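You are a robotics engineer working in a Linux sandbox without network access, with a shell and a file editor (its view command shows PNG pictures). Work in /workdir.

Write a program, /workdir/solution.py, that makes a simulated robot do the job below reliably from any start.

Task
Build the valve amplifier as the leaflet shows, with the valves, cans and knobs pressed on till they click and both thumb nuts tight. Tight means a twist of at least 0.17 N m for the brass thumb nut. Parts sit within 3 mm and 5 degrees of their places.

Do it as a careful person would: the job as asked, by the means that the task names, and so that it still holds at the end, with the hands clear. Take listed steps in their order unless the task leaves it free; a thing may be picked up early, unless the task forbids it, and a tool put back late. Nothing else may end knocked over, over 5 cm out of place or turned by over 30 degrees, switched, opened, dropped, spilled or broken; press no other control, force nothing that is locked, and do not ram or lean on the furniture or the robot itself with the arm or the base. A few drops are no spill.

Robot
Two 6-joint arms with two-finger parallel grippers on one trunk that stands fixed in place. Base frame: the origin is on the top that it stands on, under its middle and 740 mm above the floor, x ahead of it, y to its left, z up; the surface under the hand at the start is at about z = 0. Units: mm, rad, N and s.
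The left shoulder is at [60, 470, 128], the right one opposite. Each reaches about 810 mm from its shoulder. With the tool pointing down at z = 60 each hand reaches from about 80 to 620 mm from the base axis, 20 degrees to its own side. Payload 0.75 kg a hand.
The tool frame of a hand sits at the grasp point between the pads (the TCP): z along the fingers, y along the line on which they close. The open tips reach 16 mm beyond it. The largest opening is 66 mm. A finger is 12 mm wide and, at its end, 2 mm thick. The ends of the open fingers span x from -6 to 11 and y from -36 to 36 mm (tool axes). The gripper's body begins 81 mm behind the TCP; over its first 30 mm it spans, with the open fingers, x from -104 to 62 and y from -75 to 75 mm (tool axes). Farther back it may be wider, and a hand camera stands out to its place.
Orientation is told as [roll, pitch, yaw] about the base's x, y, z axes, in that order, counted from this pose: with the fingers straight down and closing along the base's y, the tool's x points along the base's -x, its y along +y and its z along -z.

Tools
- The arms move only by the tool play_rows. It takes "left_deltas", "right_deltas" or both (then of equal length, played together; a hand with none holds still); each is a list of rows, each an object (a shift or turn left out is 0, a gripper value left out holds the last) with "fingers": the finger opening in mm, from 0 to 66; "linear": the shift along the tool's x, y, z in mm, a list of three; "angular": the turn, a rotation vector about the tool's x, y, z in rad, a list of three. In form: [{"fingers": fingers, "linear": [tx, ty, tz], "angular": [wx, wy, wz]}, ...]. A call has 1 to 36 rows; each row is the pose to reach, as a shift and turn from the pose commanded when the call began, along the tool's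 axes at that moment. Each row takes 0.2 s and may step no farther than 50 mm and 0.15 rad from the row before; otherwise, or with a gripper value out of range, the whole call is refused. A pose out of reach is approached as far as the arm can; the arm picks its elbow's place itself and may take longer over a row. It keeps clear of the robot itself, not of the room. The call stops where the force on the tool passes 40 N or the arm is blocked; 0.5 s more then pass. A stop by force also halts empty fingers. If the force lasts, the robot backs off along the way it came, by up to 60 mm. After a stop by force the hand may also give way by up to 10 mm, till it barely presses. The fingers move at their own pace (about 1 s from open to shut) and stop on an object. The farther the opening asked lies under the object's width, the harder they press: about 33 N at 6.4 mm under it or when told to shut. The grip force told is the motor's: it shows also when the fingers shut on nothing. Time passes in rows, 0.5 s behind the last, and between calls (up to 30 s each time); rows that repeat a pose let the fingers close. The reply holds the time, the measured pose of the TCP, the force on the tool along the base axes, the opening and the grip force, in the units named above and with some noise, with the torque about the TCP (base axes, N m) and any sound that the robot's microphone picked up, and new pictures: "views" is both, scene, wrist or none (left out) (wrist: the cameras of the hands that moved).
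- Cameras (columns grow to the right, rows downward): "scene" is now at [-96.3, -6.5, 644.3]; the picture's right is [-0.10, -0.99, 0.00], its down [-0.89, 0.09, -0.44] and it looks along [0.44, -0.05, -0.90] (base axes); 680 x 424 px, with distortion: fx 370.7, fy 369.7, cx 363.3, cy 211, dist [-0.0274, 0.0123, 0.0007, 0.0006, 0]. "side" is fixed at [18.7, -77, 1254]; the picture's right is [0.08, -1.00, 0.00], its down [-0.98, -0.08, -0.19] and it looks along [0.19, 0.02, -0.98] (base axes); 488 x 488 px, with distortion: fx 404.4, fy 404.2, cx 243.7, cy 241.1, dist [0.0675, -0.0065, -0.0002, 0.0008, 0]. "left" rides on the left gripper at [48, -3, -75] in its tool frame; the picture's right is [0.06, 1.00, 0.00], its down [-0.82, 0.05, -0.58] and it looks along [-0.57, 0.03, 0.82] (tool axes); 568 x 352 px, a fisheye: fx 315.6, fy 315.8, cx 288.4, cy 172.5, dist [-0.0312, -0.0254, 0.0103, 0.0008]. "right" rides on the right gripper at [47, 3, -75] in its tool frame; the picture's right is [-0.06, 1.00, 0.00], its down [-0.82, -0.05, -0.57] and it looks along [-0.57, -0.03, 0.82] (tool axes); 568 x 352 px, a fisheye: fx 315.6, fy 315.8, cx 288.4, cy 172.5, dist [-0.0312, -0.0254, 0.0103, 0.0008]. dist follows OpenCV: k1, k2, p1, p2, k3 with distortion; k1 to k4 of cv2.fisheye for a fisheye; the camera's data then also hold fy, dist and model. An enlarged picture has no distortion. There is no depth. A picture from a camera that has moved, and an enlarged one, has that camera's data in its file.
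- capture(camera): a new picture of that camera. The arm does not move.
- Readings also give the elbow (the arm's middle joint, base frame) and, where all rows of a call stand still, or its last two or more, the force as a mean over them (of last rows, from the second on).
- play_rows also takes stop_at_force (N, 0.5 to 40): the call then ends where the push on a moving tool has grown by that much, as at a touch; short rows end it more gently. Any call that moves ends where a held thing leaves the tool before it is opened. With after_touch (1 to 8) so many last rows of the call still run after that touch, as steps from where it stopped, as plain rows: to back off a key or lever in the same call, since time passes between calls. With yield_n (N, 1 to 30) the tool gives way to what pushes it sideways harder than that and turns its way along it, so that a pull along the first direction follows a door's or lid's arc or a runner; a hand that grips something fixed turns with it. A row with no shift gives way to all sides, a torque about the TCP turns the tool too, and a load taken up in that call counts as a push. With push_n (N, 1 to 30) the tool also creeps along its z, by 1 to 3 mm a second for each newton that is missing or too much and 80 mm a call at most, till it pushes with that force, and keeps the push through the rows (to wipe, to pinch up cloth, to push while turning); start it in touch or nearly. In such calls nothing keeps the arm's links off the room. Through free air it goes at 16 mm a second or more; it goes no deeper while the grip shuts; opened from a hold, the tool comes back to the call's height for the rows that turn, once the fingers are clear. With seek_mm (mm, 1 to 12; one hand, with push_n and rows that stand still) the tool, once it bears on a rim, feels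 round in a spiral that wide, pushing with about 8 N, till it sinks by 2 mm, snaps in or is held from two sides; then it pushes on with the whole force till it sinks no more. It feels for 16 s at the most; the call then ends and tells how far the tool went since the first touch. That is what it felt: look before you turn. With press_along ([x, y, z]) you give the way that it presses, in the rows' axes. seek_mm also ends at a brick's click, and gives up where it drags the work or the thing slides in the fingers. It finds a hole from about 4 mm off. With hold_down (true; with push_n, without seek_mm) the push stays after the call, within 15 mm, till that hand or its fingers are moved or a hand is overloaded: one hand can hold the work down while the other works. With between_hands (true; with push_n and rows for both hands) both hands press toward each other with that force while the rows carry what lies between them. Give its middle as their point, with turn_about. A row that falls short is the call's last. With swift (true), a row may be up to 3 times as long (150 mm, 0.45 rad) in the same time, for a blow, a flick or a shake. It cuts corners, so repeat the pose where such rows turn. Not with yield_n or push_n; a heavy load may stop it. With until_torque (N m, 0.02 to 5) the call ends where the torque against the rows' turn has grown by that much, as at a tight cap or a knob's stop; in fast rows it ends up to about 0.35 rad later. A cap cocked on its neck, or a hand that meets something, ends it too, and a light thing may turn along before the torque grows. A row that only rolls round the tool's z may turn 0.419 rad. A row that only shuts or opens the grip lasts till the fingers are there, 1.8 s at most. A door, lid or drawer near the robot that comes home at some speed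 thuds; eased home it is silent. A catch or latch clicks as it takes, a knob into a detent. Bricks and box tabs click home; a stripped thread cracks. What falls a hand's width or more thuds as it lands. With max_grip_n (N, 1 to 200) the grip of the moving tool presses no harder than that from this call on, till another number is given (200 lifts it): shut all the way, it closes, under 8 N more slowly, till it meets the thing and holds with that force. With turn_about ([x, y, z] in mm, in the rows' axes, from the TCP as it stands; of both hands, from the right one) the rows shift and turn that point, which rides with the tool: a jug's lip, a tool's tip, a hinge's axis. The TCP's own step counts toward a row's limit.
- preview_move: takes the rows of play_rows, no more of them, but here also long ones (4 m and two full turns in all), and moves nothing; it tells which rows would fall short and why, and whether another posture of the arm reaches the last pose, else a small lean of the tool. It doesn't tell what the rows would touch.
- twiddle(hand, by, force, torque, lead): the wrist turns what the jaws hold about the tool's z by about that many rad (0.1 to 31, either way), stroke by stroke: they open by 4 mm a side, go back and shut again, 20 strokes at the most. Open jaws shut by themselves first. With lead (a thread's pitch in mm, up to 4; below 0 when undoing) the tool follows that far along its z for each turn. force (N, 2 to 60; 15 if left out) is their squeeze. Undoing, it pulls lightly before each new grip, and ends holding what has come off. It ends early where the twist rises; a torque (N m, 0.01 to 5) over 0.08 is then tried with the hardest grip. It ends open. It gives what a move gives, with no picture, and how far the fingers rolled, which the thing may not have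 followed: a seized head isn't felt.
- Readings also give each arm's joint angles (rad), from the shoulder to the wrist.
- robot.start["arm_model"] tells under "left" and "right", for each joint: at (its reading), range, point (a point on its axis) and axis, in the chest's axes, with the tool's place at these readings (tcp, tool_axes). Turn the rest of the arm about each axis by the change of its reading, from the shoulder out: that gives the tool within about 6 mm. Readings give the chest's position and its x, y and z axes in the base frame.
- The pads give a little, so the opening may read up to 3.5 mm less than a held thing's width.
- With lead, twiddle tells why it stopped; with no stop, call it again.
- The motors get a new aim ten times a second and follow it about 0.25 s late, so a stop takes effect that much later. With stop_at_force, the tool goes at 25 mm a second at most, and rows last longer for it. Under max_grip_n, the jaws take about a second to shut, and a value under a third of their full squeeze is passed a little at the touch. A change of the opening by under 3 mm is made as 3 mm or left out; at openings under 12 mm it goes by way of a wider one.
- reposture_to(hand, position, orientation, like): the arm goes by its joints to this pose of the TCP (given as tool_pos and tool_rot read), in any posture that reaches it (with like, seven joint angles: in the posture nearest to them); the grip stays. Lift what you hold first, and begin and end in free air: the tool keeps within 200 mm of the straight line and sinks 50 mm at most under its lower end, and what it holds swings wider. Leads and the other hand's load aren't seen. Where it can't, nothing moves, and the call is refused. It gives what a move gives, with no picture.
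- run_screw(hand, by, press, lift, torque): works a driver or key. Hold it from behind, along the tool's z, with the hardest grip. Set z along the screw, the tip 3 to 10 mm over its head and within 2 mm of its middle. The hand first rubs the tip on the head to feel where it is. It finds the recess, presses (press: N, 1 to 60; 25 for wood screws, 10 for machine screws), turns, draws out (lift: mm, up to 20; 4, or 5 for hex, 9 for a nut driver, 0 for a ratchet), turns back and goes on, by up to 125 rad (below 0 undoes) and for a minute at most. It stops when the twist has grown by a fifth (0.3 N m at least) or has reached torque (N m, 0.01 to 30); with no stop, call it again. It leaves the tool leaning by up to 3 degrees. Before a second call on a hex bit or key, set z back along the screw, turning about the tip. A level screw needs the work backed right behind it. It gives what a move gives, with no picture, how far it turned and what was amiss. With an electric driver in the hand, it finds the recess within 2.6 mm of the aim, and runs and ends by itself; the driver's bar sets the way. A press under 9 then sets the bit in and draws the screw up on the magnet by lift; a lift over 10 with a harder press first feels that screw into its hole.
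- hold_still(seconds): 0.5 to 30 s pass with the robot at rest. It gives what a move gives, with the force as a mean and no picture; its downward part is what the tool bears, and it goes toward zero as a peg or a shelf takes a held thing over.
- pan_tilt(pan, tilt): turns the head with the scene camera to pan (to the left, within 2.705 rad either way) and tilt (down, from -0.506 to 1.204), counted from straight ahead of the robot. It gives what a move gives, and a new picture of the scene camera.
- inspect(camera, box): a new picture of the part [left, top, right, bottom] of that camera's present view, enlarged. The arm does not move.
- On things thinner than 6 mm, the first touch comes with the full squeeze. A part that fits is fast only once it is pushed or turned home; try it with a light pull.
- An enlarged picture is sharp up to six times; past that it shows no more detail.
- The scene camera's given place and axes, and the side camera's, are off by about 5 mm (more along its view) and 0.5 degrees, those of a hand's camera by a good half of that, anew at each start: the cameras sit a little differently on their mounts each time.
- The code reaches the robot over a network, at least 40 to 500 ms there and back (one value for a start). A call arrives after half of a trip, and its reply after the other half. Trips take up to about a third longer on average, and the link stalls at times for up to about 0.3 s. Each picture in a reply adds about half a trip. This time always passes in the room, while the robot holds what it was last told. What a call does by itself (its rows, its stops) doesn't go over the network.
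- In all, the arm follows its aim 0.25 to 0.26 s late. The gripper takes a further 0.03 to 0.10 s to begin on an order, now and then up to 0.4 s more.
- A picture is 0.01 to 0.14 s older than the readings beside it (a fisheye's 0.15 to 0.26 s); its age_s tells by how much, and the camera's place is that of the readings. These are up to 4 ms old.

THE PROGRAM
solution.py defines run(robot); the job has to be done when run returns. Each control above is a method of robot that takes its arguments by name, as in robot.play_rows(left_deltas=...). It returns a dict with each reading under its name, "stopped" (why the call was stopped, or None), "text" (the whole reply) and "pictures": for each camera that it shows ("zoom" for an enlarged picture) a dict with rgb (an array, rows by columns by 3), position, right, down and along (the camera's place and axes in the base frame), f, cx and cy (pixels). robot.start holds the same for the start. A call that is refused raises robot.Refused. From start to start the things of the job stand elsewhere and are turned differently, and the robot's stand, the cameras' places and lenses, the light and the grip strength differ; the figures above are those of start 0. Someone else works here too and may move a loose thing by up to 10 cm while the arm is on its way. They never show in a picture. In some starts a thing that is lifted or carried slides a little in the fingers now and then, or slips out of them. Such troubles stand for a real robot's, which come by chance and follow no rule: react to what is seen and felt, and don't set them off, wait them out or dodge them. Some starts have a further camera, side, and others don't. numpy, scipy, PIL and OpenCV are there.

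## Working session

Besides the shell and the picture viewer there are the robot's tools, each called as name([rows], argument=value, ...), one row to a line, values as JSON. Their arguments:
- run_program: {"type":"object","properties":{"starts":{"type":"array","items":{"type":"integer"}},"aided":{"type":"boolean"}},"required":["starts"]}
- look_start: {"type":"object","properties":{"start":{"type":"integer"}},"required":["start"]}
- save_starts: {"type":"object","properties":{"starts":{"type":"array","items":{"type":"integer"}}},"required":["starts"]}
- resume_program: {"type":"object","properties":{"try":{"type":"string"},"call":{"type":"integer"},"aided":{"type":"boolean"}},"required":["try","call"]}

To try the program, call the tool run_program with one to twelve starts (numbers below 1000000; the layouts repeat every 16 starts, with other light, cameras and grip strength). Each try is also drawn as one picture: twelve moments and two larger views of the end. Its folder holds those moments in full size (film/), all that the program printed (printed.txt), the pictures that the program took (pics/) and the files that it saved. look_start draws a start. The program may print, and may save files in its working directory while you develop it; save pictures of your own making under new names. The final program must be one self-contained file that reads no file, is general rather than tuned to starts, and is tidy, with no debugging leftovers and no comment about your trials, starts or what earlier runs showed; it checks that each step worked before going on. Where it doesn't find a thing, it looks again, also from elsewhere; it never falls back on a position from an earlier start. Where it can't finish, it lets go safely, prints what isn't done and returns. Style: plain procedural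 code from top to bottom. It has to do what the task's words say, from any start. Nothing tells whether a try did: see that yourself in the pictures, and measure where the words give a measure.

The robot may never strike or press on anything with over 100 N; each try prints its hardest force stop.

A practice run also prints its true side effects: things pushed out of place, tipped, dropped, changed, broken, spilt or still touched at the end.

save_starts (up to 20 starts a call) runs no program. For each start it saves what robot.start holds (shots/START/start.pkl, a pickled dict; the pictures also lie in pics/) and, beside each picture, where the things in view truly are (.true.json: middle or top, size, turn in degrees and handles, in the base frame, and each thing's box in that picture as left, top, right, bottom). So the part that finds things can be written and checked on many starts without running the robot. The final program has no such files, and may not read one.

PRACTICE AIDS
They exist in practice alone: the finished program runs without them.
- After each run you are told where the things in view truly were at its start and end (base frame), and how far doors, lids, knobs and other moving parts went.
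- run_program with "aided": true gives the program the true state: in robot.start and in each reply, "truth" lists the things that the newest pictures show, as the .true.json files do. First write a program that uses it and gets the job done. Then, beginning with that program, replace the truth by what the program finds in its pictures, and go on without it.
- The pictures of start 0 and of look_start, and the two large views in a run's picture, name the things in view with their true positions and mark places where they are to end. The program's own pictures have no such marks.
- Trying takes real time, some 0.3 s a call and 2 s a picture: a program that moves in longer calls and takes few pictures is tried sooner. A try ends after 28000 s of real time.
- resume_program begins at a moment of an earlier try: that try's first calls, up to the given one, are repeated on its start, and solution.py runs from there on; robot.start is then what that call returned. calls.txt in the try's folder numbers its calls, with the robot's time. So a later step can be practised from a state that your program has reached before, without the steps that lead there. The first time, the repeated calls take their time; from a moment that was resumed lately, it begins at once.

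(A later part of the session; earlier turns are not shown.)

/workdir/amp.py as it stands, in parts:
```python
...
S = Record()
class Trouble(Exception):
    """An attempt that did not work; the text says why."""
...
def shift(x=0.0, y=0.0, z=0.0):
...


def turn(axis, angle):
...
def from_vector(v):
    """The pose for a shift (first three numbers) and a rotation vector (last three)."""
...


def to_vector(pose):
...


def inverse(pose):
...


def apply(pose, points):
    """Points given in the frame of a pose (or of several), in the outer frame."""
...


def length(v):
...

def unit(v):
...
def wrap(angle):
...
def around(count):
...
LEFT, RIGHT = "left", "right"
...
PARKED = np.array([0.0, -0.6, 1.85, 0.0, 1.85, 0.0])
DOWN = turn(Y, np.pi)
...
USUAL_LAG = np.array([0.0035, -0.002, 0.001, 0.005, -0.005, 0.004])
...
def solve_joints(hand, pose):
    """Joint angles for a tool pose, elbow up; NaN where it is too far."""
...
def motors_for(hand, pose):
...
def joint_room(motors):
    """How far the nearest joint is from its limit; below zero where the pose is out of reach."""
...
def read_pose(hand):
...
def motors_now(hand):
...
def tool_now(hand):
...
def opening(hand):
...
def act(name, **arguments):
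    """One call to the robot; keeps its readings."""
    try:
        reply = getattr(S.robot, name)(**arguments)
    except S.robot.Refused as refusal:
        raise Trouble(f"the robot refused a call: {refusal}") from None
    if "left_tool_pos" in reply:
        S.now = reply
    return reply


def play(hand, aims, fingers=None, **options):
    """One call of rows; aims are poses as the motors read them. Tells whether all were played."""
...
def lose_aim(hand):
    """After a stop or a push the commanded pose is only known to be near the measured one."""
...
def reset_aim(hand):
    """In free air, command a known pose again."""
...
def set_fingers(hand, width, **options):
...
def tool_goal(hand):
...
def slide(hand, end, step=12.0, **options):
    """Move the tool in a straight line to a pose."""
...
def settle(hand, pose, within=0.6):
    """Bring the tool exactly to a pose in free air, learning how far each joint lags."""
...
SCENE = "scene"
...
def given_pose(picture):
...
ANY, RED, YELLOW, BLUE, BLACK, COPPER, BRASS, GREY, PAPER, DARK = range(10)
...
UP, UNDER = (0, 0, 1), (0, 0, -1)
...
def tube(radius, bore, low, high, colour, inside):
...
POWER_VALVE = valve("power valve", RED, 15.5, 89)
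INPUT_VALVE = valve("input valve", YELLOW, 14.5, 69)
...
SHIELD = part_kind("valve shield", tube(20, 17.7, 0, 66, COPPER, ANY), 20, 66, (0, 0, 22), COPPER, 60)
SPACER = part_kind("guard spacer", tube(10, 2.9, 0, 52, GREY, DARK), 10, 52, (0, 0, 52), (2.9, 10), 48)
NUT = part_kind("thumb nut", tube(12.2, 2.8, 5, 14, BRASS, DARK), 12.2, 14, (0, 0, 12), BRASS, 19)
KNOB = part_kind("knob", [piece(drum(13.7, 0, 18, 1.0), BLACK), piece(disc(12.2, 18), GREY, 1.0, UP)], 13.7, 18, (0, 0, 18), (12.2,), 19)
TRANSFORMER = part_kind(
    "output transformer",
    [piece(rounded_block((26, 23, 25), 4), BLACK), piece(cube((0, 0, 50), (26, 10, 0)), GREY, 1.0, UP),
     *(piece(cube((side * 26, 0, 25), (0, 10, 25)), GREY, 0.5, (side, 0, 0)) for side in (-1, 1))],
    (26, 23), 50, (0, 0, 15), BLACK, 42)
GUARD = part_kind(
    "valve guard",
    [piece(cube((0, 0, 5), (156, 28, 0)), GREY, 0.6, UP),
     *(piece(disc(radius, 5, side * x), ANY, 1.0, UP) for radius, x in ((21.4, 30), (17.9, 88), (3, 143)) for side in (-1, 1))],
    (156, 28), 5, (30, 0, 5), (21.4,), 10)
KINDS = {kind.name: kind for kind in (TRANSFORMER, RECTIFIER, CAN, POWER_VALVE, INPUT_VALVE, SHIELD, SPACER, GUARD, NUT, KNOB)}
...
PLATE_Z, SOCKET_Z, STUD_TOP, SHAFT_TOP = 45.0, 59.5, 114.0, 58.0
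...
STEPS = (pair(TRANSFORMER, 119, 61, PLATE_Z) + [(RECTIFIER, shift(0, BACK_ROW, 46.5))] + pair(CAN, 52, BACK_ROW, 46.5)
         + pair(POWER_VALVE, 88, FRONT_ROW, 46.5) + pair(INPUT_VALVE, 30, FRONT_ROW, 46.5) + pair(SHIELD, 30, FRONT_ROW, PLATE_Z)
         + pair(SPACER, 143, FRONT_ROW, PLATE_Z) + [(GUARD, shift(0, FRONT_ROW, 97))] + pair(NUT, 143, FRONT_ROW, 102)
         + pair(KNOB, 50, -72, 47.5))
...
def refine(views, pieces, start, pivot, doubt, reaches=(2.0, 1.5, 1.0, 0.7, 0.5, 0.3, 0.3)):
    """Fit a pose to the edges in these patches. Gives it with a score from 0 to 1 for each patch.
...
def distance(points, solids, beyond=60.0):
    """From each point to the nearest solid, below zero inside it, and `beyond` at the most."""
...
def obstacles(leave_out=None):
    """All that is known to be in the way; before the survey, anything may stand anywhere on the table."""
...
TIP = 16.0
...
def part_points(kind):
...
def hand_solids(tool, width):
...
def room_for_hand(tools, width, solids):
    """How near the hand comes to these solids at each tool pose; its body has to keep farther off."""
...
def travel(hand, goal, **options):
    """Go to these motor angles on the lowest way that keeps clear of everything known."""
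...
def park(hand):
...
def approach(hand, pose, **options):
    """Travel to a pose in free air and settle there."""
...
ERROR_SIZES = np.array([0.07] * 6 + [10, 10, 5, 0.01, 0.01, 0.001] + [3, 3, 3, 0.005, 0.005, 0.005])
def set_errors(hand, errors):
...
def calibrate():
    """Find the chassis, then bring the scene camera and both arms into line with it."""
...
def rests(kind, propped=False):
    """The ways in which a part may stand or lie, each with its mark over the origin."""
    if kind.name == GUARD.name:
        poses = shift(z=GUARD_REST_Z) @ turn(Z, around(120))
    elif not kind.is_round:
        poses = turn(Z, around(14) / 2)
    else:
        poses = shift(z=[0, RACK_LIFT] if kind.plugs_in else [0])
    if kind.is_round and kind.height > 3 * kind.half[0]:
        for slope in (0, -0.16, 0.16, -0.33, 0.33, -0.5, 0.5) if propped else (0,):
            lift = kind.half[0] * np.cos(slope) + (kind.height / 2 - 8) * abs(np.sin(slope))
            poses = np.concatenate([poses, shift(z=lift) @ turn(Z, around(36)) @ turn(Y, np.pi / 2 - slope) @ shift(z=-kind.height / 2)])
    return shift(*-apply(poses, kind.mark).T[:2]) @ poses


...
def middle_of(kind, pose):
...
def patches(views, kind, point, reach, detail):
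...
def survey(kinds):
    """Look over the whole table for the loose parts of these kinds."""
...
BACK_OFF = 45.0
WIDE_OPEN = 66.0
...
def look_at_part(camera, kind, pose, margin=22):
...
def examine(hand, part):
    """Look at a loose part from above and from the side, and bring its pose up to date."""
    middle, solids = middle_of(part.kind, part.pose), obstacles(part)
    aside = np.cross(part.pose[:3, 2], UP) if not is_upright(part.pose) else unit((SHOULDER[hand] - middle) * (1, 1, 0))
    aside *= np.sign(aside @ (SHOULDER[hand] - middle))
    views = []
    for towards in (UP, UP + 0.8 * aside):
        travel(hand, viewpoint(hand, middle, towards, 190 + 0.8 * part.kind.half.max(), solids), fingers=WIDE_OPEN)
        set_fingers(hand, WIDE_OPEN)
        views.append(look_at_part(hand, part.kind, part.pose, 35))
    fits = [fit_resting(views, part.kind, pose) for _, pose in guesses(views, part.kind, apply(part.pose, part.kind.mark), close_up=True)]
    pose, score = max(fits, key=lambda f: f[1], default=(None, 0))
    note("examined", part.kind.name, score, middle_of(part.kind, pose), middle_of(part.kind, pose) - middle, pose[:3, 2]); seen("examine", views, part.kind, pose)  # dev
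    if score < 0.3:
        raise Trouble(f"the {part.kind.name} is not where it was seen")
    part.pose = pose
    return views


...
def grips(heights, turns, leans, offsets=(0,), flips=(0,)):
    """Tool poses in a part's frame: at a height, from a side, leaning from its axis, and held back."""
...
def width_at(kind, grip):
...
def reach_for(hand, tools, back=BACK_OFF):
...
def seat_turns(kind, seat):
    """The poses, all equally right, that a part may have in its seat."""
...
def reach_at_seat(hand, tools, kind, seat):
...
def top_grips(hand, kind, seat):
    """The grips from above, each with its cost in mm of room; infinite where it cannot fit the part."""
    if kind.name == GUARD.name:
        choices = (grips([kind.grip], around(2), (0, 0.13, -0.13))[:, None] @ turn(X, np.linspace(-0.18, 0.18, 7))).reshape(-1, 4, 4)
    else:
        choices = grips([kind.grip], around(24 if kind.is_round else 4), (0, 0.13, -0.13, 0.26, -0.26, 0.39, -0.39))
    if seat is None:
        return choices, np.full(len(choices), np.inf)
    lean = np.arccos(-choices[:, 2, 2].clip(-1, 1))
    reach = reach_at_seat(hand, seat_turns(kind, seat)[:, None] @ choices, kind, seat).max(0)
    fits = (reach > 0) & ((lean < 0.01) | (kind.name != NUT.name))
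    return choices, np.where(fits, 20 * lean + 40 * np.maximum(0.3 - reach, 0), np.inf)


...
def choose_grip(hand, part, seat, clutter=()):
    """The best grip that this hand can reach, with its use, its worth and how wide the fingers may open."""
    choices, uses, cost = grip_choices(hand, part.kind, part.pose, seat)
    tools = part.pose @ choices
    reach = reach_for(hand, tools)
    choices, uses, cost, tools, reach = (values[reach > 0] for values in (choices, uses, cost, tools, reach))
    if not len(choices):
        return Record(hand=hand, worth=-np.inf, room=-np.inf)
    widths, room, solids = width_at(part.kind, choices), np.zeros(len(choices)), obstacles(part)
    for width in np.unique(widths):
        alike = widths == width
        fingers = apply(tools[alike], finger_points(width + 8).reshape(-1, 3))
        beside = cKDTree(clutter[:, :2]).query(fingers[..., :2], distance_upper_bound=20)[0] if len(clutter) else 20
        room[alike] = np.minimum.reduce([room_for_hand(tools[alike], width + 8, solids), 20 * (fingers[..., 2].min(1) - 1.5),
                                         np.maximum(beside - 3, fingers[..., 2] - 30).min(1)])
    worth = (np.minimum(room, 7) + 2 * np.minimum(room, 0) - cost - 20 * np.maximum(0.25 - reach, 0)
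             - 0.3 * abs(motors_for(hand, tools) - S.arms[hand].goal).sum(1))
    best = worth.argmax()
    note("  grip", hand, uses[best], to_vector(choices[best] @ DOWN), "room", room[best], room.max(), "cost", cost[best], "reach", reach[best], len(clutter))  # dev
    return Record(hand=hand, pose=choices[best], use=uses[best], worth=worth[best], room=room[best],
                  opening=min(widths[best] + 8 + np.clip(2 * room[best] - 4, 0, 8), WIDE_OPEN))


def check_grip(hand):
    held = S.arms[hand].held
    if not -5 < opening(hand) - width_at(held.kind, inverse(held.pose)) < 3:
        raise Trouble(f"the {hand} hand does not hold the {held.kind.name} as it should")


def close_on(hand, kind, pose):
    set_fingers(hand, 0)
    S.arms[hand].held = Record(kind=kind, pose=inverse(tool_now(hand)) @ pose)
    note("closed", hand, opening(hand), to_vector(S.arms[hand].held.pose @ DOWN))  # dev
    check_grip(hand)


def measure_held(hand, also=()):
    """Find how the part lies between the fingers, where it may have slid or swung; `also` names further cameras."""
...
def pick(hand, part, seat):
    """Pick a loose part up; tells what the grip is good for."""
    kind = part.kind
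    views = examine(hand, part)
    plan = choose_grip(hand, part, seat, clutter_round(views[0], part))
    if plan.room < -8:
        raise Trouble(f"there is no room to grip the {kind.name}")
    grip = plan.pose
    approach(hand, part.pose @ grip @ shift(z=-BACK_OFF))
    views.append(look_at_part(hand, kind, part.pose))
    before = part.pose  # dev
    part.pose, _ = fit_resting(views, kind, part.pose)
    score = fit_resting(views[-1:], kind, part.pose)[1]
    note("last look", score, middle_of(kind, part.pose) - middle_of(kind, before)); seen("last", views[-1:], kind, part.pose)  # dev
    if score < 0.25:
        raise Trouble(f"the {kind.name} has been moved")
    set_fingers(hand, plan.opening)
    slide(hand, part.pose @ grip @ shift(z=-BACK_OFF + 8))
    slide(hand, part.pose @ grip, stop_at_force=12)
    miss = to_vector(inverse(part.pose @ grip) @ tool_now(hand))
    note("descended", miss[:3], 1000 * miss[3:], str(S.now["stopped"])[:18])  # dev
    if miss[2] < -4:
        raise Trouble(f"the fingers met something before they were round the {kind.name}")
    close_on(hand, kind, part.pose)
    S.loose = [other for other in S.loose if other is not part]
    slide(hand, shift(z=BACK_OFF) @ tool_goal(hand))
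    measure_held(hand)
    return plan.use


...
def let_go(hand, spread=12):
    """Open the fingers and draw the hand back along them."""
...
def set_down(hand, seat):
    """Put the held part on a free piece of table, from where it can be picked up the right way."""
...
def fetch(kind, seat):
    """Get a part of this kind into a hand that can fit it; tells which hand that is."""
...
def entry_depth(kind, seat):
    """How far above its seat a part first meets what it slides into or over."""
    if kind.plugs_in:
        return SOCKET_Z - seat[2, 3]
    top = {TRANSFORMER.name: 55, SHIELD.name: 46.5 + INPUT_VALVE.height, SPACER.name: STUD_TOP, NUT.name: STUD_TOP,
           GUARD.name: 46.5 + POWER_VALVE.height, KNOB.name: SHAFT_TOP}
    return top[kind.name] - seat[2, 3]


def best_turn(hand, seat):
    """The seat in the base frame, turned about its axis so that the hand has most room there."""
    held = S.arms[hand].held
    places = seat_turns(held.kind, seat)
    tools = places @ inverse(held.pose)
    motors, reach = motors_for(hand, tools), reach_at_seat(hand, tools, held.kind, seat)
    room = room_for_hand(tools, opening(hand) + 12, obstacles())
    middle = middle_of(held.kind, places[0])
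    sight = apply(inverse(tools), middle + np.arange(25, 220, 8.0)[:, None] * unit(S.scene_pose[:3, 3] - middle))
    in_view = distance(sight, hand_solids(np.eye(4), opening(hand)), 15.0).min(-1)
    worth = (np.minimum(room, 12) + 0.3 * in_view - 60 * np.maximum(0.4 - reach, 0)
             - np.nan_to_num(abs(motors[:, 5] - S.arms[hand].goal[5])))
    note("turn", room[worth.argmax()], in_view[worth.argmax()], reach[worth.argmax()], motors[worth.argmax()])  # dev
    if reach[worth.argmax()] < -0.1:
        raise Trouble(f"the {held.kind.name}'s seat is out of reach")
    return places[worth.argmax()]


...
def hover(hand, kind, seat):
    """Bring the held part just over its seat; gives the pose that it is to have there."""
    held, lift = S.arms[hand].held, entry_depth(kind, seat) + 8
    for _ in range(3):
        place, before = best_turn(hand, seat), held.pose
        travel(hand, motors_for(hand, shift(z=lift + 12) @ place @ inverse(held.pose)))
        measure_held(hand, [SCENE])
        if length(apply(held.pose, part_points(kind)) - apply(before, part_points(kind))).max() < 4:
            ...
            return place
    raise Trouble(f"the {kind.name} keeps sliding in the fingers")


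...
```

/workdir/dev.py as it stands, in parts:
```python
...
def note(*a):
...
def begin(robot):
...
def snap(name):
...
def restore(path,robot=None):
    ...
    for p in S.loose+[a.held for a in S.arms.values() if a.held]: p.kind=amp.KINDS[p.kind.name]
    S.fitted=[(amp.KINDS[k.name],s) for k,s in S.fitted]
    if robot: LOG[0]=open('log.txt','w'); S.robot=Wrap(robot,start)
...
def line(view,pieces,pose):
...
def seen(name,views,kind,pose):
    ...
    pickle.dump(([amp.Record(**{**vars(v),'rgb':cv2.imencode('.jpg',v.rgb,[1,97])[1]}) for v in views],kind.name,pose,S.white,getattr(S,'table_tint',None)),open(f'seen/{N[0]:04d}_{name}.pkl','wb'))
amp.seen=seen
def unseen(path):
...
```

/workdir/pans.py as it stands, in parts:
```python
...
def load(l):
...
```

```bash
cd /workdir && grep -h heard runs/01*/acts.txt | sed 's/.*stop=//' | sort | uniq -c; cat > solution.py <<'E'
import sys; sys.path.insert(0,'/workdir')
from dev import *; from amp import *
def roll(hand,by,step,**o):
    arm=S.arms[hand]; n=int(abs(by)/step)+1
    aims=arm.aim@turn(Z,np.linspace(0,by,n+1)[1:]); q=solve_joints(hand,aims[-1])
    ok=play(hand,aims,**o)
    if ok: arm.goal=arm.goal+by*np.eye(6)[5]
    t=tool_now(hand)
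    tz=[-np.dot(S.now[hand+'_wrist_torque'],t[:3,2])]
    note('roll',by,ok,'q6 %.3f'%motors_now(hand)[5],'lag',(1000*(q-motors_now(hand)))[5].round(),'T',tz[0],t[:3,3],opening(hand),S.now[hand+'_gripper_force'])
    return ok
def run(robot):
    restore('/workdir/runs/020_start2/seated.pkl',robot)
    try:
        kind,seat=STEPS[14]; hand=LEFT; place=S.chassis@seat
        note(list(robot.start.keys()))
        def regrip(q6):
            set_fingers(hand,35); reset_aim(hand)
            roll(hand,q6-S.arms[hand].goal[5],0.4)
            goal=place@shift(z=19.5)@DOWN; goal=goal@turn(Z,wrap(q6-motors_for(hand,goal)[5]))
            settle(hand,goal); set_fingers(hand,0)
        regrip(-1)
        for k in range(24): roll(hand,0.05,0.03)
        regrip(1)
        for k in range(20): roll(hand,-0.03,0.02)
        regrip(-1)
        roll(hand,1.5,0.1,until_torque=0.13)
        for k in range(3): 
            ok=roll(hand,0.7,0.03,until_torque=0.2); roll(hand,-0.03,0.03)
    except Exception: note(traceback.format_exc()[-900:])
E
```

```text
      5 None heard: snap
      1 None right joints allow a turn about the tool's z of: [3.665, -2.269] | heard: snap
      1 None right joints allow a turn about the tool's z of: [3.84, -2.094] | heard: snap
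```

resume_program(try="020_start2", call=805)

```text
start 2: the program ran to its end; ended at 1932 s after 73 calls; force stops 0; side effects: amp nut1 is still touched; picture: runs/021_start2/film.png
truly, at the start (base frame, mm): amplifier chassis middle [329.0, -108.0, 57.0], turned -92.0 degrees; valve guard middle [478.0, -100.0, 19.0], turned -90.0 degrees; output transformer middle [484.0, -315.0, 25.0], turned 56.0 degrees; valve shield middle [315.0, -485.0, 33.0], turned 23.0 degrees; guard spacer middle [124.0, -214.0, 26.0], turned -19.0 degrees; output transformer middle [544.0, -443.0, 25.0], turned -120.0 degrees; valve shield middle [356.0, -365.0, 33.0], turned 2.0 degrees; guard spacer middle [180.0, -102.0, 26.0], turned -26.0 degrees; rectifier valve middle [328.0, 325.0, 16.0], turned 164.0 degrees; capacitor can middle [105.0, 128.0, 15.0], turned 137.0 degrees; capacitor can middle [506.0, 143.0, 15.0], turned 98.0 degrees; input valve middle [495.0, 234.0, 15.0], turned 172.0 degrees; input valve middle [475.0, 351.0, 15.0], turned 102.0 degrees; power valve middle [497.0, 172.0, 45.0], turned -10.0 degrees; power valve middle [191.0, 280.0, 15.0], turned 92.0 degrees; brass thumb nut middle [51.0, -332.0, 7.0], turned 162.0 degrees
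truly, at the end (base frame, mm): amplifier chassis middle [329.0, -108.0, 57.0], turned -92.0 degrees; valve guard middle [321.0, -108.0, 100.0], turned 88.0 degrees; output transformer middle [387.0, -229.0, 70.0], turned 88.0 degrees; valve shield middle [321.0, -137.0, 78.0], turned 153.0 degrees; guard spacer middle [316.0, -250.0, 71.0], turned -10.0 degrees; output transformer middle [394.0, 11.0, 70.0], turned -92.0 degrees; valve shield middle [321.0, -78.0, 78.0], turned 113.0 degrees; guard spacer middle [325.0, 35.0, 71.0], turned -87.0 degrees; rectifier valve middle [391.0, -109.0, 96.0], turned 11.0 degrees; capacitor can middle [392.0, -57.0, 82.0], turned 1.0 degrees; capacitor can middle [389.0, -161.0, 82.0], turned -92.0 degrees; input valve middle [320.0, -137.0, 81.0], turned -10.0 degrees; input valve middle [322.0, -77.0, 81.0], turned -73.0 degrees; power valve middle [323.0, -19.0, 91.0], turned -127.0 degrees; power valve middle [318.0, -195.0, 91.0], turned -28.0 degrees; brass thumb nut middle [51.0, -332.0, 7.0], turned 162.0 degrees
```

```bash
cd /workdir && grep -v "settle\|travel" runs/021_start2/log.txt | cut -c1-600 | sed 's/^\[[0-9 s]*\]//'; grep heard runs/021_start2/acts.txt | cut -c1-300
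```

```text
 ['stopped', 'text', 'clock', 'left_tool_pos', 'left_tool_rot', 'left_contact_force', 'left_wrist_torque', 'left_gripper_width', 'left_gripper_force', 'left_joint angles', 'left_elbow', 'right_tool_pos', 'right_tool_rot', 'right_contact_force', 'right_wrist_torque', 'right_gripper_width', 'right_gripper_force', 'right_joint angles', 'right_elbow', "left joints allow a turn about the tool's z of", 'chest position', 'chest axes', 'head pan, tilt', 'stopped in row 8 (left hand)', 'pictures', 'arm_model']
 roll 0.64 True q6 -1.012 lag 14.00 T 0.01 [328.2   34.15 118.46] 34.90 0.10
 roll 0.05 True q6 -0.962 lag 15.00 T 0.17 [324.9   32.48 121.53] 23.70 29.30
 roll 0.05 True q6 -0.906 lag 9.00 T 0.11 [324.81  32.47 121.44] 23.40 28.80
 roll 0.05 True q6 -0.867 lag 20.00 T 0.15 [324.91  32.57 121.34] 23.40 29.10
 roll 0.05 True q6 -0.818 lag 21.00 T 0.19 [325.11  32.47 121.35] 23.00 28.80
 roll 0.05 True q6 -0.771 lag 24.00 T 0.23 [325.21  32.67 121.35] 23.00 28.70
 roll 0.05 True q6 -0.721 lag 23.00 T 0.30 [325.21  32.67 121.35] 23.00 29.00
 roll 0.05 True q6 -0.677 lag 30.00 T 0.32 [325.21  32.67 121.35] 23.40 28.80
 roll 0.05 True q6 -0.626 lag 29.00 T 0.39 [325.11  32.67 121.25] 23.40 28.30
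 roll 0.05 True q6 -0.579 lag 32.00 T 0.37 [325.01  32.77 121.15] 23.40 29.00
 roll 0.05 True q6 -0.530 lag 32.00 T 0.38 [324.81  32.87 121.13] 23.40 28.80
 roll 0.05 True q6 -0.481 lag 34.00 T 0.38 [324.81  32.87 121.14] 23.40 28.80
 roll 0.05 True q6 -0.431 lag 34.00 T 0.39 [324.41  32.87 120.93] 23.40 28.70
 roll 0.05 True q6 -0.379 lag 32.00 T 0.37 [324.11  33.17 120.94] 23.40 28.80
 roll 0.05 True q6 -0.324 lag 27.00 T 0.39 [324.01  33.57 120.92] 23.70 28.90
 roll 0.05 True q6 -0.277 lag 30.00 T 0.38 [323.81  33.87 120.92] 23.70 29.30
 roll 0.05 True q6 -0.211 lag 13.00 T 0.16 [323.32  34.68 120.7 ] 23.40 28.70
 roll 0.05 True q6 -0.175 lag 28.00 T 0.25 [323.12  35.08 120.72] 23.40 29.10
 roll 0.05 True q6 -0.118 lag 21.00 T 0.23 [323.02  35.48 120.9 ] 23.00 28.50
 roll 0.05 True q6 -0.077 lag 30.00 T 0.35 [323.03  35.78 120.81] 23.00 29.10
 roll 0.05 True q6 -0.017 lag 20.00 T 0.12 [323.52  35.48 120.81] 23.00 29.00
 roll 0.05 True q6 0.035 lag 18.00 T 0.21 [323.91  35.09 120.6 ] 23.00 29.20
 roll 0.05 True q6 0.080 lag 23.00 T 0.26 [324.12  34.78 120.61] 23.00 29.10
 roll 0.05 True q6 0.127 lag 26.00 T 0.26 [324.22  34.58 120.62] 23.40 29.30
 roll 0.05 True q6 0.175 lag 28.00 T 0.32 [324.51  34.38 120.51] 23.00 29.20
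 roll 0.80 True q6 0.992 lag 11.00 T -0.01 [325.71  34.87 119.22] 35.20 0.10
 roll -0.03 True q6 0.979 lag -8.00 T -0.07 [326.01  33.77 120.23] 23.40 29.20
 roll -0.03 True q6 0.961 lag -21.00 T -0.21 [326.01  33.77 120.22] 23.40 29.50
 roll -0.03 True q6 0.935 lag -24.00 T -0.36 [326.01  33.77 120.23] 23.40 29.10
 roll -0.03 True q6 0.907 lag -26.00 T -0.33 [325.91  33.77 120.22] 23.40 29.40
 roll -0.03 True q6 0.876 lag -25.00 T -0.27 [325.91  33.87 120.33] 23.40 29.00
 roll -0.03 True q6 0.844 lag -23.00 T -0.26 [325.91  33.87 120.22] 23.40 28.50
 roll -0.03 True q6 0.813 lag -22.00 T -0.23 [325.81  33.87 120.22] 23.40 29.10
 roll -0.03 True q6 0.779 lag -19.00 T -0.20 [325.81  33.87 120.23] 23.40 28.50
 roll -0.03 True q6 0.748 lag -18.00 T -0.27 [325.71  33.87 120.23] 23.40 29.30
 roll -0.03 True q6 0.716 lag -16.00 T -0.23 [325.71  33.87 120.22] 23.40 29.10
 roll -0.03 True q6 0.688 lag -17.00 T -0.19 [325.61  33.87 120.32] 23.40 29.20
 roll -0.03 True q6 0.660 lag -19.00 T -0.12 [325.61  33.97 120.32] 23.40 28.90
 roll -0.03 True q6 0.623 lag -12.00 T -0.09 [325.51  33.97 120.22] 23.40 28.90
 roll -0.03 True q6 0.594 lag -14.00 T -0.14 [325.51  33.97 120.23] 23.40 29.00
 roll -0.03 True q6 0.562 lag -12.00 T -0.15 [325.51  33.97 120.32] 23.40 29.20
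 roll -0.03 True q6 0.537 lag -16.00 T -0.13 [325.51  33.97 120.22] 23.40 28.70
 roll -0.03 True q6 0.499 lag -8.00 T -0.09 [325.42  33.97 120.24] 23.40 28.50
 roll -0.03 True q6 0.467 lag -6.00 T -0.13 [325.31  33.97 120.23] 23.40 28.60
 roll -0.03 True q6 0.443 lag -13.00 T -0.11 [325.31  33.97 120.23] 23.40 28.40
 roll -0.03 True q6 0.409 lag -8.00 T -0.06 [325.31  33.97 120.22] 23.40 29.10
 roll -1.40 True q6 -0.988 lag -12.00 T 0.04 [326.01  33.46 119.65] 34.60 0.00
 roll 1.50 False q6 -0.875 lag 1380.00 T -0.10 [324.01  32.67 121.04] 23.00 28.90
 roll 0.70 False q6 -0.805 lag 636.00 T 0.12 [324.01  32.67 121.13] 23.00 29.20
 roll -0.03 True q6 -0.830 lag 1.00 T -0.06 [324.01  32.67 121.04] 23.00 29.10
 roll 0.70 False q6 -0.774 lag 645.00 T 0.03 [324.01  32.77 121.14] 23.00 28.70
 roll -0.03 True q6 -0.801 lag 3.00 T -0.07 [324.01  32.66 121.14] 23.00 29.50
 roll 0.70 True q6 -0.117 lag 19.00 T 0.06 [324.41  33.57 121.15] 23.00 28.80
 roll -0.03 True q6 -0.125 lag -3.00 T -0.04 [324.41  33.57 121.25] 23.00 29.20
```

```bash
cd /workdir && cat > src/70_seat.py <<'E'
# ---------------------------------------------------------------- fitting the parts

TIGHT = 0.17
WRIST_FRICTION = 0.06  # its share of the twist that is read
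STROKE_START, STROKE_END = -2.6, 1.6


def clicks_home(kind):
    return kind.plugs_in or kind is KNOB


def entry_depth(kind, seat):
    """How far above its seat a part first meets what it slides into or over."""
    top = {TRANSFORMER.name: 55, SHIELD.name: 46.5 + INPUT_VALVE.height, SPACER.name: STUD_TOP, NUT.name: STUD_TOP,
           GUARD.name: 46.5 + POWER_VALVE.height, KNOB.name: SHAFT_TOP}
    return top.get(kind.name, SOCKET_Z) - seat[2, 3]


def best_turn(hand, seat):
    """The seat in the base frame, turned about its axis so that the hand has most room there."""
    held = S.arms[hand].held
    places = seat_turns(held.kind, seat)
    tools = places @ inverse(held.pose)
    motors, reach = motors_for(hand, tools), reach_at_seat(hand, tools, held.kind, seat)
    room = room_for_hand(tools, opening(hand) + 12, obstacles())
    middle = middle_of(held.kind, places[0])
    sight = apply(inverse(tools), middle + np.arange(25, 220, 8.0)[:, None] * unit(S.scene_pose[:3, 3] - middle))
    in_view = distance(sight, hand_solids(np.eye(4), opening(hand)), 15.0).min(-1)
    worth = (np.minimum(room, 12) + 0.3 * in_view - 60 * np.maximum(0.4 - reach, 0)
             - np.nan_to_num(abs(motors[:, 5] - S.arms[hand].goal[5])))
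    note("turn", room[worth.argmax()], in_view[worth.argmax()], reach[worth.argmax()], motors[worth.argmax()])  # dev
    if reach[worth.argmax()] < -0.1:
        raise Trouble(f"the {held.kind.name}'s seat is out of reach")
    return places[worth.argmax()]


def height_over(hand, place):
    """How far the held part's lower end is above its seat."""
    return (tool_now(hand) @ S.arms[hand].held.pose)[2, 3] - place[2, 3]


def hover(hand, kind, seat):
    """Bring the held part just over its seat; gives the pose that it is to have there."""
    held, lift = S.arms[hand].held, entry_depth(kind, seat) + 8
    for _ in range(4):
        place, before = best_turn(hand, seat), held.pose
        travel(hand, motors_for(hand, shift(z=lift + 12) @ place @ inverse(held.pose)))
        measure_held(hand, [SCENE])
        if length(apply(held.pose, part_points(kind)) - apply(before, part_points(kind))).max() < 4 + 0.02 * kind.half.max():
            settle(hand, shift(z=lift) @ place @ inverse(held.pose))
            return place
    raise Trouble(f"the {kind.name} keeps sliding in the fingers")


def push(hand, force, rolls=np.zeros(8), **options):
    """Press straight down, rolling the tool to and fro by these angles."""
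    down = inverse(tool_now(hand))[:3, :3] @ UNDER
    rows = S.arms[hand].aim @ np.array([from_vector([0, 0, 0, *(angle * down)]) for angle in rolls])
    play(hand, rows, push_n=force, press_along=down.tolist(), **options)
    note("pushed", force, options, np.ptp(rolls), (inverse(S.place) @ tool_now(hand) @ S.arms[hand].held.pose)[:3, 3] if S.arms[hand].held else tool_now(hand)[:3, 3], str(S.now["stopped"])[:18], S.now[hand + "_contact_force"], opening(hand), S.clicks)  # dev


def ease_off(hand):
    push(hand, 1.5)


def work_in(hand, kind, place):
    """Lower the held part into its seat, feeling for the way where it catches. Tells whether it went in."""
    left_over = 8 if kind is NUT else 6 if clicks_home(kind) else 3
    S.place = place  # dev
    slide(hand, shift(z=left_over - 6) @ place @ inverse(S.arms[hand].held.pose), stop_at_force=10)
    note("lowered", (inverse(place) @ tool_now(hand) @ S.arms[hand].held.pose)[:3, 3], str(S.now["stopped"])[:18], S.now[hand + "_contact_force"])  # dev
    wiggle = np.sin(around(12) * 2) * (0.08 if kind.is_round else 0.025)
    for way in ({}, {"seek_mm": 3}, {"rolls": np.tile(wiggle, 2)}, {"seek_mm": 5}):
        push(hand, 8, **way)
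        check_grip(hand)
        if height_over(hand, place) < left_over:
            return True
    return False


def roll(hand, by, step, **options):
    """Turn the last joint alone."""
    arm = S.arms[hand]
    arm.goal = arm.goal + by * np.eye(6)[5]
    return play(hand, arm.aim @ turn(Z, np.linspace(0, by, int(abs(by) / step) + 2)[1:]), **options)


def twist(hand):
    return -np.dot(S.now[hand + "_wrist_torque"], tool_now(hand)[:3, 2]) - WRIST_FRICTION


def tighten(hand):
    """Turn on in short steps for as long as the nut resists; gives the greatest steady twist that it bore."""
    twists, best = [], 0.0
    while best < 1.5 * TIGHT and (len(twists) < 6 or len(twists) < 26 and np.mean(twists[-6:]) > 0.07):
        roll(hand, 0.05, 0.03)
        twists.append(twist(hand))
        best = np.convolve(twists, np.ones(3) / 3).max()
    note("tighten", best, np.array(twists), opening(hand))  # dev
    return best


def grip_nut(hand, seat):
    """Take the nut on its stud anew, with the wrist wound back for a stroke."""
    set_fingers(hand, NUT.width + 12)
    reset_aim(hand)
    roll(hand, STROKE_START - S.arms[hand].goal[5], 0.4)
    pose = S.chassis @ seat @ shift(z=NUT.grip + 0.5) @ DOWN
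    settle(hand, pose @ turn(Z, STROKE_START - motors_for(hand, pose)[5]), within=1.5)
    set_fingers(hand, 0)
    if abs(opening(hand) - NUT.width) > 4:
        raise Trouble("the thumb nut is not on its stud")


def screw_down(hand, seat):
    """Run the nut down its thread, stroke by stroke, till it is tight."""
    for stroke in range(20):
        if stroke or S.arms[hand].goal[5] > STROKE_END - 0.3:
            grip_nut(hand, seat)
        ran_free = roll(hand, min(STROKE_END - S.arms[hand].goal[5], 4.5), 0.15, until_torque=0.17)
        note("stroke", stroke, ran_free, motors_now(hand)[5], twist(hand), tool_now(hand)[:3, 3] - (S.chassis @ seat)[:3, 3], opening(hand))  # dev
        if (not ran_free or twist(hand) > 0.12) and tighten(hand) > TIGHT + 0.02:
            return
    raise Trouble("the thumb nut does not get tight")


def fit(hand, kind, seat):
    """Put the held part in its seat, press or screw it home, and let go."""
    place = hover(hand, kind, seat)
    S.clicks = 0
    if not work_in(hand, kind, place):
        ease_off(hand)
        slide(hand, shift(z=entry_depth(kind, seat) + 20) @ place @ inverse(S.arms[hand].held.pose))
        raise Trouble(f"the {kind.name} does not go into its seat")
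    if clicks_home(kind):
        push(hand, 28, np.zeros(10))
    ease_off(hand)
    S.arms[hand].held = None
    S.fitted.append((kind, seat))
    if kind is NUT:
        screw_down(hand, seat)
    let_go(hand)


def press_home(hand, kind, seat):
    """Press on top of a part with the fingertips till it clicks."""
    tools = S.chassis @ seat @ grips([kind.height + TIP + 20], around(24), (0, 0.13, 0.26))
    reach = joint_room(motors_for(hand, tools))
    worth = np.minimum(room_for_hand(tools, 12, obstacles()), 15) + 60 * np.minimum(reach, 0.3) - 100 * tools[:, 2, 2]
    tool = tools[worth.argmax()]
    top = apply(S.chassis @ seat, (0, 0, kind.height))
    tool = shift(*(top - apply(tool, (0, 0, TIP)))[:2]) @ tool
    approach(hand, tool, fingers=12)
    slide(hand, shift(z=top[2] - apply(tool, (0, 0, TIP))[2]) @ tool, stop_at_force=8)
    push(hand, 30, np.zeros(15))
    ease_off(hand)
    slide(hand, shift(z=BACK_OFF) @ tool_goal(hand))


def check_seated(hand, kind, seat):
    """Look at a part that has been let go, from the hand and from the head."""
    place = S.chassis @ seat
    views = [look_at_part(hand, kind, place)]
    park(hand)
    views.append(look_at_part(SCENE, kind, place))
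    close = patches(views, kind, middle_of(kind, place), max(kind.half.max(), kind.height / 2) + 25, 4.0)
    fits = [refine(close, kind.shape, shift(z=rise) @ place, place, (1, 1, 2, 0.02, 0.02, 0.02)) for rise in (0, 5, 10, 15)]
    pose, scores = max(fits, key=lambda f: f[1].sum())
    note("seated", kind.name, scores, to_vector(inverse(place) @ pose), [round(float(f[1].mean()), 2) for f in fits], S.clicks); seen("seated", views, kind, pose)  # dev


E
cat > src/90_run.py <<'E'
# ---------------------------------------------------------------- the job

def wake(robot):
    """Start from the robot's own figures; the calibration improves on them."""
    vars(S).clear()
    S.robot, S.now, S.arms = robot, robot.start, {}
    S.chassis, S.leaflet, S.loose, S.fitted, S.tried_grips = None, None, [], [], []
    S.attempts = S.clicks = 0
    for hand in (LEFT, RIGHT):
        mount = inverse(read_pose(hand)) @ given_pose(robot.start["pictures"][hand])
        S.arms[hand] = Record(lag=USUAL_LAG, given_mount=mount, mount_readings=[mount], held=None)
        set_errors(hand, 0 * ERROR_SIZES)
        lose_aim(hand)


def free_hands():
    """Back off from whatever went wrong, put down what is still held, and park."""
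    for hand in (RIGHT, LEFT):
        arm = S.arms[hand]
        if arm.held and opening(hand) < 8:
            arm.held = None
        if not arm.held and abs(arm.goal - PARKED).max() > 0.01:
            set_fingers(hand, min(opening(hand) + 12, WIDE_OPEN))
            if reach_for(hand, tool_goal(hand)) > 0:
                slide(hand, tool_goal(hand) @ shift(z=-BACK_OFF))
        park(hand)
    for hand in (RIGHT, LEFT):
        if S.arms[hand].held:
            set_down(hand, None)


def keep_trying(what, action, tries):
    """Carry out an action; after each trouble, free the hands and try again. Tells whether it worked."""
    for attempt in range(tries):
        try:
            if attempt:
                free_hands()
            action(attempt)
            return True
        except Trouble as trouble:
            print(f"{what}: {trouble}")
            note("TROUBLE", what, trouble); snap(f"t{S.attempts}")  # dev
            S.attempts += 1
    return False


def get_ready(attempt):
    for hand in (LEFT, RIGHT):
        park(hand)
    calibrate()
    survey(list(KINDS))


def do_step(kind, seat, attempt):
    if attempt:
        survey(list(KINDS))
    hand = fetch(kind, seat)
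    fit(hand, kind, seat)
    if clicks_home(kind) and not S.clicks:
        press_home(hand, kind, seat)
    check_seated(hand, kind, seat)


def build(first=0):
    for number, (kind, seat) in list(enumerate(STEPS))[first:]:
        note("=====", number, kind.name); snap(f"s{number}")  # dev
        if not keep_trying(kind.name, lambda attempt: do_step(kind, seat, attempt), 6):
            return


def run(robot):
    wake(robot)
    if keep_trying("getting ready", get_ready, 3):
        build()
    keep_trying("clearing the hands", lambda attempt: free_hands(), 3)
    for kind, _ in STEPS[len(S.fitted):]:
        print(f"Not done: a {kind.name} is not fitted.")
E
python3 - <<'E'
import re
def sub(p,a,b,n=1):
    s=open(p).read(); assert s.count(a)>=1,(p,a); open(p,'w').write(s.replace(a,b))
sub('src/30_arm.py','''        S.now = reply
''','''        S.now = reply
    S.clicks += any(sound in line for line in reply["text"].splitlines() if line.startswith("heard") for sound in ("snap", "click"))
''')
p='src/60_pick.py'
sub(p,"kind.name == GUARD.name","kind is GUARD"); sub(p,"(kind.name != NUT.name)","(kind is not NUT)")
sub('src/55_find.py',"kind.name == GUARD.name","kind is GUARD")
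sub(p,'''    widths, room, solids = width_at(part.kind, choices), np.zeros(len(choices)), obstacles(part)
''','''    widths, solids = width_at(part.kind, choices), obstacles(part)
    room, gap = np.zeros((2, len(choices)))
''')
sub(p,'''        room[alike] = np.minimum.reduce([room_for_hand(tools[alike], width + 8, solids), 20 * (fingers[..., 2].min(1) - 1.5),
                                         np.maximum(beside - 3, fingers[..., 2] - 30).min(1)])
    worth = (np.minimum(room, 7) + 2 * np.minimum(room, 0) - cost - 20 * np.maximum(0.25 - reach, 0)
             - 0.3 * abs(motors_for(hand, tools) - S.arms[hand].goal).sum(1))
''','''        room[alike] = np.minimum(room_for_hand(tools[alike], width + 8, solids), 20 * (fingers[..., 2].min(1) - 1.5))
        gap[alike] = np.minimum(room[alike], np.maximum(beside - 3, fingers[..., 2] - 30).min(1))
    for tried in S.tried_grips:
        cost = cost + 15 * np.exp(-(length(to_vector(inverse(tried) @ tools) / (20, 20, 20, 0.4, 0.4, 0.4))) ** 2)
    worth = (np.minimum(gap, 7) + 1.5 * np.minimum(gap, 0) + 3 * np.minimum(room, 0) - cost - 20 * np.maximum(0.25 - reach, 0)
             - 0.3 * abs(motors_for(hand, tools) - S.arms[hand].goal).sum(1))
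''')
sub(p,'''"room", room[best], room.max(),''','''"room", room[best], gap[best], gap.max(),''')
sub(p,"np.clip(2 * room[best] - 4, 0, 8)","np.clip(2 * gap[best] - 4, 0, 8)")
sub(p,'''def check_grip(hand):
    held = S.arms[hand].held
''','''def check_grip(hand, held=None):
    held = held or S.arms[hand].held
''')
sub(p,'''    S.arms[hand].held = Record(kind=kind, pose=inverse(tool_now(hand)) @ pose)
    note("closed", hand, opening(hand), to_vector(S.arms[hand].held.pose @ DOWN))  # dev
    check_grip(hand)
''','''    held = Record(kind=kind, pose=inverse(tool_now(hand)) @ pose)
    note("closed", hand, opening(hand), to_vector(held.pose @ DOWN))  # dev
    check_grip(hand, held)
    S.arms[hand].held = held
''')
sub(p,'''    grip = plan.pose
    approach''','''    grip = plan.pose
    S.tried_grips.append(part.pose @ grip)
    approach''')
sub(p,'''    S.loose = [other for other in S.loose if other is not part]
''','''    S.loose, S.tried_grips = [other for other in S.loose if other is not part], []
''')
sub(p,'''note("examined", part.kind.name, score, middle_of(part.kind, pose), middle_of(part.kind, pose) - middle, pose[:3, 2]); seen''','''note("examined", part.kind.name, score, middle_of(part.kind, pose), middle_of(part.kind, pose) - middle, pose[:3, 2]) if fits else 0; seen''')
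sub('src/44_shapes.py','tube(12.2, 2.8, 5, 14, BRASS, DARK)','tube(12.2, 2.8, 5, 14, BRASS, ANY)')
sub('dev.py','amp.seen=seen','amp.seen=seen; amp.snap=snap')
sub('dev.py','''    S.fitted=[(amp''','''    S.tried_grips=getattr(S,'tried_grips',[]); S.clicks=getattr(S,'clicks',0)
    S.fitted=[(amp''')
E
cat > mkres.py <<'E'
"""mkres.py run snap first : writes solution.py resuming there; mkres.py fresh"""
import sys,pickle
sys.path.insert(0,'/workdir'); import amp
head='''import sys; sys.path.insert(0,'/workdir/%s')
import amp
sys.path.append('/workdir')
from dev import *; from amp import *
def run(robot):
    try:
'''
tail='''    except Exception: note('CRASH',traceback.format_exc()[-1200:])
    note('END',len(S.fitted),'real',time.time()-T0,'cpu',time.process_time())
'''
if sys.argv[1]=='fresh': body='        amp.run(begin(robot))\n'
else:
    run,sn,a=sys.argv[1:4]
    body=f'''        restore('/workdir/runs/{run}/{sn}.pkl',robot)
        if '{sn}'[0]=='t': free_hands(); survey(list(KINDS))
        {"STEPS[%s:]=[]"%sys.argv[4] if len(sys.argv)>4 else ""}
        build({a}); free_hands()
'''
    print('call',pickle.load(open(f'/workdir/runs/{run}/{sn}.pkl','rb'))[0])
open('/workdir/solution.py','w').write(head%''+body+tail)
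E
python3 build.py && python3 mkres.py 015_start2 s13 13
```

```text
call 645
```

resume_program(try="015_start2", call=645)

```text
start 2: the program ran to its end; ended at 2101 s after 286 calls; force stops 0; side effects: none; picture: runs/022_start2/film.png
truly, at the start (base frame, mm): amplifier chassis middle [329.0, -108.0, 57.0], turned -92.0 degrees; valve guard middle [478.0, -100.0, 19.0], turned -90.0 degrees; output transformer middle [484.0, -315.0, 25.0], turned 56.0 degrees; valve shield middle [315.0, -485.0, 33.0], turned 23.0 degrees; guard spacer middle [124.0, -214.0, 26.0], turned -19.0 degrees; output transformer middle [544.0, -443.0, 25.0], turned -120.0 degrees; valve shield middle [356.0, -365.0, 33.0], turned 2.0 degrees; guard spacer middle [180.0, -102.0, 26.0], turned -26.0 degrees; rectifier valve middle [328.0, 325.0, 16.0], turned 164.0 degrees; capacitor can middle [105.0, 128.0, 15.0], turned 137.0 degrees; capacitor can middle [506.0, 143.0, 15.0], turned 98.0 degrees; input valve middle [495.0, 234.0, 15.0], turned 172.0 degrees; input valve middle [475.0, 351.0, 15.0], turned 102.0 degrees; power valve middle [497.0, 172.0, 45.0], turned -10.0 degrees; power valve middle [191.0, 280.0, 15.0], turned 92.0 degrees; brass thumb nut middle [51.0, -332.0, 7.0], turned 162.0 degrees
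truly, at the end (base frame, mm): amplifier chassis middle [329.0, -107.0, 57.0], turned -92.0 degrees; valve guard middle [321.0, -107.0, 99.0], turned 88.0 degrees; output transformer middle [387.0, -229.0, 70.0], turned 88.0 degrees; valve shield middle [321.0, -137.0, 78.0], turned 153.0 degrees; guard spacer middle [316.0, -250.0, 71.0], turned -10.0 degrees; output transformer middle [394.0, 11.0, 70.0], turned -92.0 degrees; valve shield middle [321.0, -77.0, 78.0], turned 113.0 degrees; guard spacer middle [325.0, 35.0, 71.0], turned -87.0 degrees; rectifier valve middle [391.0, -109.0, 96.0], turned 11.0 degrees; capacitor can middle [392.0, -57.0, 82.0], turned 1.0 degrees; capacitor can middle [389.0, -161.0, 82.0], turned -92.0 degrees; input valve middle [320.0, -137.0, 81.0], turned -10.0 degrees; input valve middle [322.0, -77.0, 81.0], turned -73.0 degrees; power valve middle [323.0, -19.0, 91.0], turned -127.0 degrees; power valve middle [318.0, -195.0, 91.0], turned -28.0 degrees; brass thumb nut middle [51.0, -332.0, 7.0], turned 162.0 degrees
thumb nut: there is no room to grip the thumb nut
thumb nut: there is no room to grip the thumb nut
thumb nut: there is no room to grip the thumb nut
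thumb nut: there is no room to grip the thumb nut
thumb nut: the hand was stopped on its way
thumb nut: there is no room to grip the thumb nut
thumb nut: there is no room to grip the thumb nut
```

```bash
cd /workdir && grep -v "settle\|travel\|snapshot\|grip \(left\|right\)" runs/022_start2/log.txt | cut -c1-250 ; grep heard runs/022_start2/acts.txt | sed 's/.*stop=//'
```

```text
[645 1412s] ===== 13 valve guard
[652 1427s] examined valve guard 0.85 [ 479.27 -100.77   18.37] [-0.5   0.34 -0.16] [ 0. -0.  1.]
[656 1437s] last look 0.74 [ 0.03  0.11 -0.07]
[659 1444s] descended [ 1.21 -0.69  1.9 ] [-3.83 -2.15  1.3 ] None
[660 1446s] closed right 54.40 [ 0.51 -0.91  7.84 -0.21  0.29 -3.11]
[662 1448s] held right [0.71] [-0.27 -0.5  -0.84 -0.   -0.    0.  ] [0.71, 0.71, 0.69, 0.71]
[662 1448s] turn 8.61 -11.36 0.29 [ 1.04  0.38  1.48 -0.23  1.34  2.69]
[665 1458s] held right [0.68 0.65] [-0.45  0.22  1.06 -0.    0.   -0.  ] [0.66, 0.66, 0.66, 0.66]
[670 1474s] lowered [ 0.61 -0.54  0.78] stopped in row 6 ( [-0.7, -1.6, 0.0]
[671 1476s] pushed 8 {} 0.00 [ 0.77 -0.55  0.81] None [-0.6, -1.6, 2.9] 54.40 0
[672 1479s] pushed 1.50 {} 0.00 [ 0.76 -0.55  0.81] None [-2.0, -0.5, 1.6] 54.40 0
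[678 1488s] seated valve guard [0.61 0.67] [-0.93  0.3   1.67  0.   -0.01  0.  ] [0.64, 0.64, 0.34, 0.21] 0
[678 1488s] ===== 14 thumb nut
[684 1498s] examined thumb nut 0.53 [ 197.92 -325.74    5.04] [ 0.59  0.16 -1.96] [0.   0.01 1.  ]
[684 1498s] TROUBLE thumb nut there is no room to grip the thumb nut
[696 1505s] survey [('thumb nut', [197.0, -326.0, 7.0], 0.65), ('thumb nut', [53.0, -335.0, 7.0], 0.62), ('knob', [292.0, -405.0, 9.0], 0.62), ('knob', [438.0, -438.0, 9.0], 0.58)]
[702 1548s] examined thumb nut 0.49 [ 197.93 -326.11    5.73] [ 0.62 -0.18 -1.27] [0.   0.01 1.  ]
[707 1557s] last look 0.53 [ 0.18 -0.03  0.07]
[710 1563s] descended [-0.17 -1.97 -0.09] [ 3.25 -0.05  1.79] None
[711 1564s] closed right 23.70 [-0.81  1.91 18.25 -0.   -0.    1.05]
[713 1566s] held right [0.46] [-0.76 -2.37 -0.3   0.    0.03  0.  ] [0.46, 0.43, 0.42, 0.43]
[723 1570s] survey []
[723 1570s] set down right for left [170.  50.   7.] 67.00 [ 0.01  0.02 -1.  ]
[729 1591s] held right [0.58] [ 0.48 -0.18 -0.27  0.   -0.    0.  ] [0.58, 0.48, 0.53, 0.47]
[739 1616s] examined thumb nut 0.50 [169.28  51.31   6.47] [-0.72  1.31 -0.53] [ 0. -0.  1.]
[744 1625s] last look 0.48 [-0.03 -0.08 -0.07]
[747 1631s] descended [ 0.42 -0.83  0.33] [11.4  -0.49 -9.68] None
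[748 1632s] closed left 23.40 [-0.86  1.35 17.94 -0.01 -0.01 -1.3 ]
[750 1634s] held left [0.29] [-0.3  -0.52 -0.15 -0.   -0.03 -0.  ] [0.29, 0.18, 0.22, 0.27]
[750 1634s] turn 1.87 5.02 0.56 [-1.    0.56  1.11 -0.06  1.48 -1.07]
[753 1639s] held left [0.36 0.47] [-1.67  0.41  0.48 -0.    0.    0.  ] [0.42, 0.39, 0.41, 0.4]
[756 1647s] lowered [-0.07 -0.35  4.32] stopped in row 3 ( [-0.8, -0.3, -0.9]
[757 1649s] pushed 8 {} 0.00 [-0.14 -0.42  4.13] None [1.0, -1.2, 9.0] 23.40 0
[758 1652s] pushed 1.50 {} 0.00 [-0.14 -0.42  4.13] None [-0.5, -0.3, 8.1] 23.40 0
[759 1656s] stroke 0 True 1.59 -0.07 [ 1.97  0.28 21.8 ] 23.40
[766 1674s] stroke 1 True 1.59 -0.01 [-0.98 -1.93 18.35] 23.70
[774 1695s] stroke 2 True 1.59 -0.03 [-0.19 -1.12 17.54] 23.70
[780 1712s] stroke 3 True 1.59 -0.02 [-1.89 -2.22 18.22] 24.00
[788 1733s] stroke 4 True 1.59 -0.03 [-1.09 -1.71 18.83] 24.00
[795 1752s] stroke 5 True 1.60 -0.04 [-1.79 -2.23 16.93] 23.70
[800 1766s] stroke 6 True 1.59 -0.01 [-1.69 -2.02 17.02] 24.00
[806 1783s] stroke 7 True 1.59 -0.04 [-1.69 -2.02 19.35] 23.70
[813 1802s] stroke 8 True 1.60 -0.03 [-0.29 -1.02 17.54] 23.70
[818 1816s] stroke 9 False -0.13 -0.27 [-0.1  -1.22 17.63] 23.00
[824 1824s] tighten 0.27 [0.18 0.2  0.19 0.24 0.27 0.29] 23.40
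[830 1833s] seated thumb nut [0.55 0.59] [-0.11 -0.03 -0.72 -0.03  0.02 -0.  ] [0.57, 0.57, 0.11, 0.07] 0
[830 1833s] ===== 15 thumb nut
[836 1844s] examined thumb nut 0.50 [  52.91 -334.72    5.1 ] [ 0.31 -0.06 -1.9 ] [ 0. -0.  1.]
[836 1844s] TROUBLE thumb nut there is no room to grip the thumb nut
[848 1852s] survey [('thumb nut', [53.0, -335.0, 7.0], 0.63), ('knob', [292.0, -405.0, 9.0], 0.61), ('knob', [438.0, -438.0, 9.0], 0.57)]
[854 1891s] examined thumb nut 0.53 [  52.77 -334.74    4.14] [ 0.2  -0.08 -2.86] [ 0. -0.  1.]
[854 1891s] TROUBLE thumb nut there is no room to grip the thumb nut
[866 1899s] survey [('thumb nut', [53.0, -335.0, 7.0], 0.62), ('knob', [292.0, -405.0, 9.0], 0.62), ('knob', [438.0, -438.0, 9.0], 0.57)]
[872 1944s] examined thumb nut 0.57 [  53.49 -334.94    3.45] [ 0.88 -0.28 -3.55] [-0. -0.  1.]
[872 1944s] TROUBLE thumb nut there is no room to grip the thumb nut
[884 1951s] survey [('thumb nut', [53.0, -335.0, 7.0], 0.61), ('knob', [292.0, -405.0, 9.0], 0.61), ('knob', [438.0, -438.0, 9.0], 0.57)]
[890 1992s] examined thumb nut 0.52 [  52.69 -334.76    5.46] [ 0.09 -0.1  -1.54] [ 0. -0.  1.]
[891 1997s] TROUBLE thumb nut the hand was stopped on its way
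[904 2006s] survey [('thumb nut', [53.0, -335.0, 7.0], 0.59), ('knob', [292.0, -405.0, 9.0], 0.61), ('knob', [438.0, -438.0, 9.0], 0.57)]
[910 2048s] examined thumb nut 0.51 [  53.09 -334.89    4.41] [ 0.49 -0.22 -2.6 ] [-0. -0.  1.]
[910 2048s] TROUBLE thumb nut there is no room to grip the thumb nut
[922 2056s] survey [('thumb nut', [53.0, -335.0, 7.0], 0.6), ('knob', [292.0, -405.0, 9.0], 0.62), ('knob', [438.0, -438.0, 9.0], 0.58)]
[928 2093s] examined thumb nut 0.53 [  52.95 -334.72    3.98] [ 0.36 -0.04 -3.02] [ 0. -0.  1.]
[928 2093s] TROUBLE thumb nut there is no room to grip the thumb nut
[931 2101s] END 15 real 564.68 cpu 189.21
```

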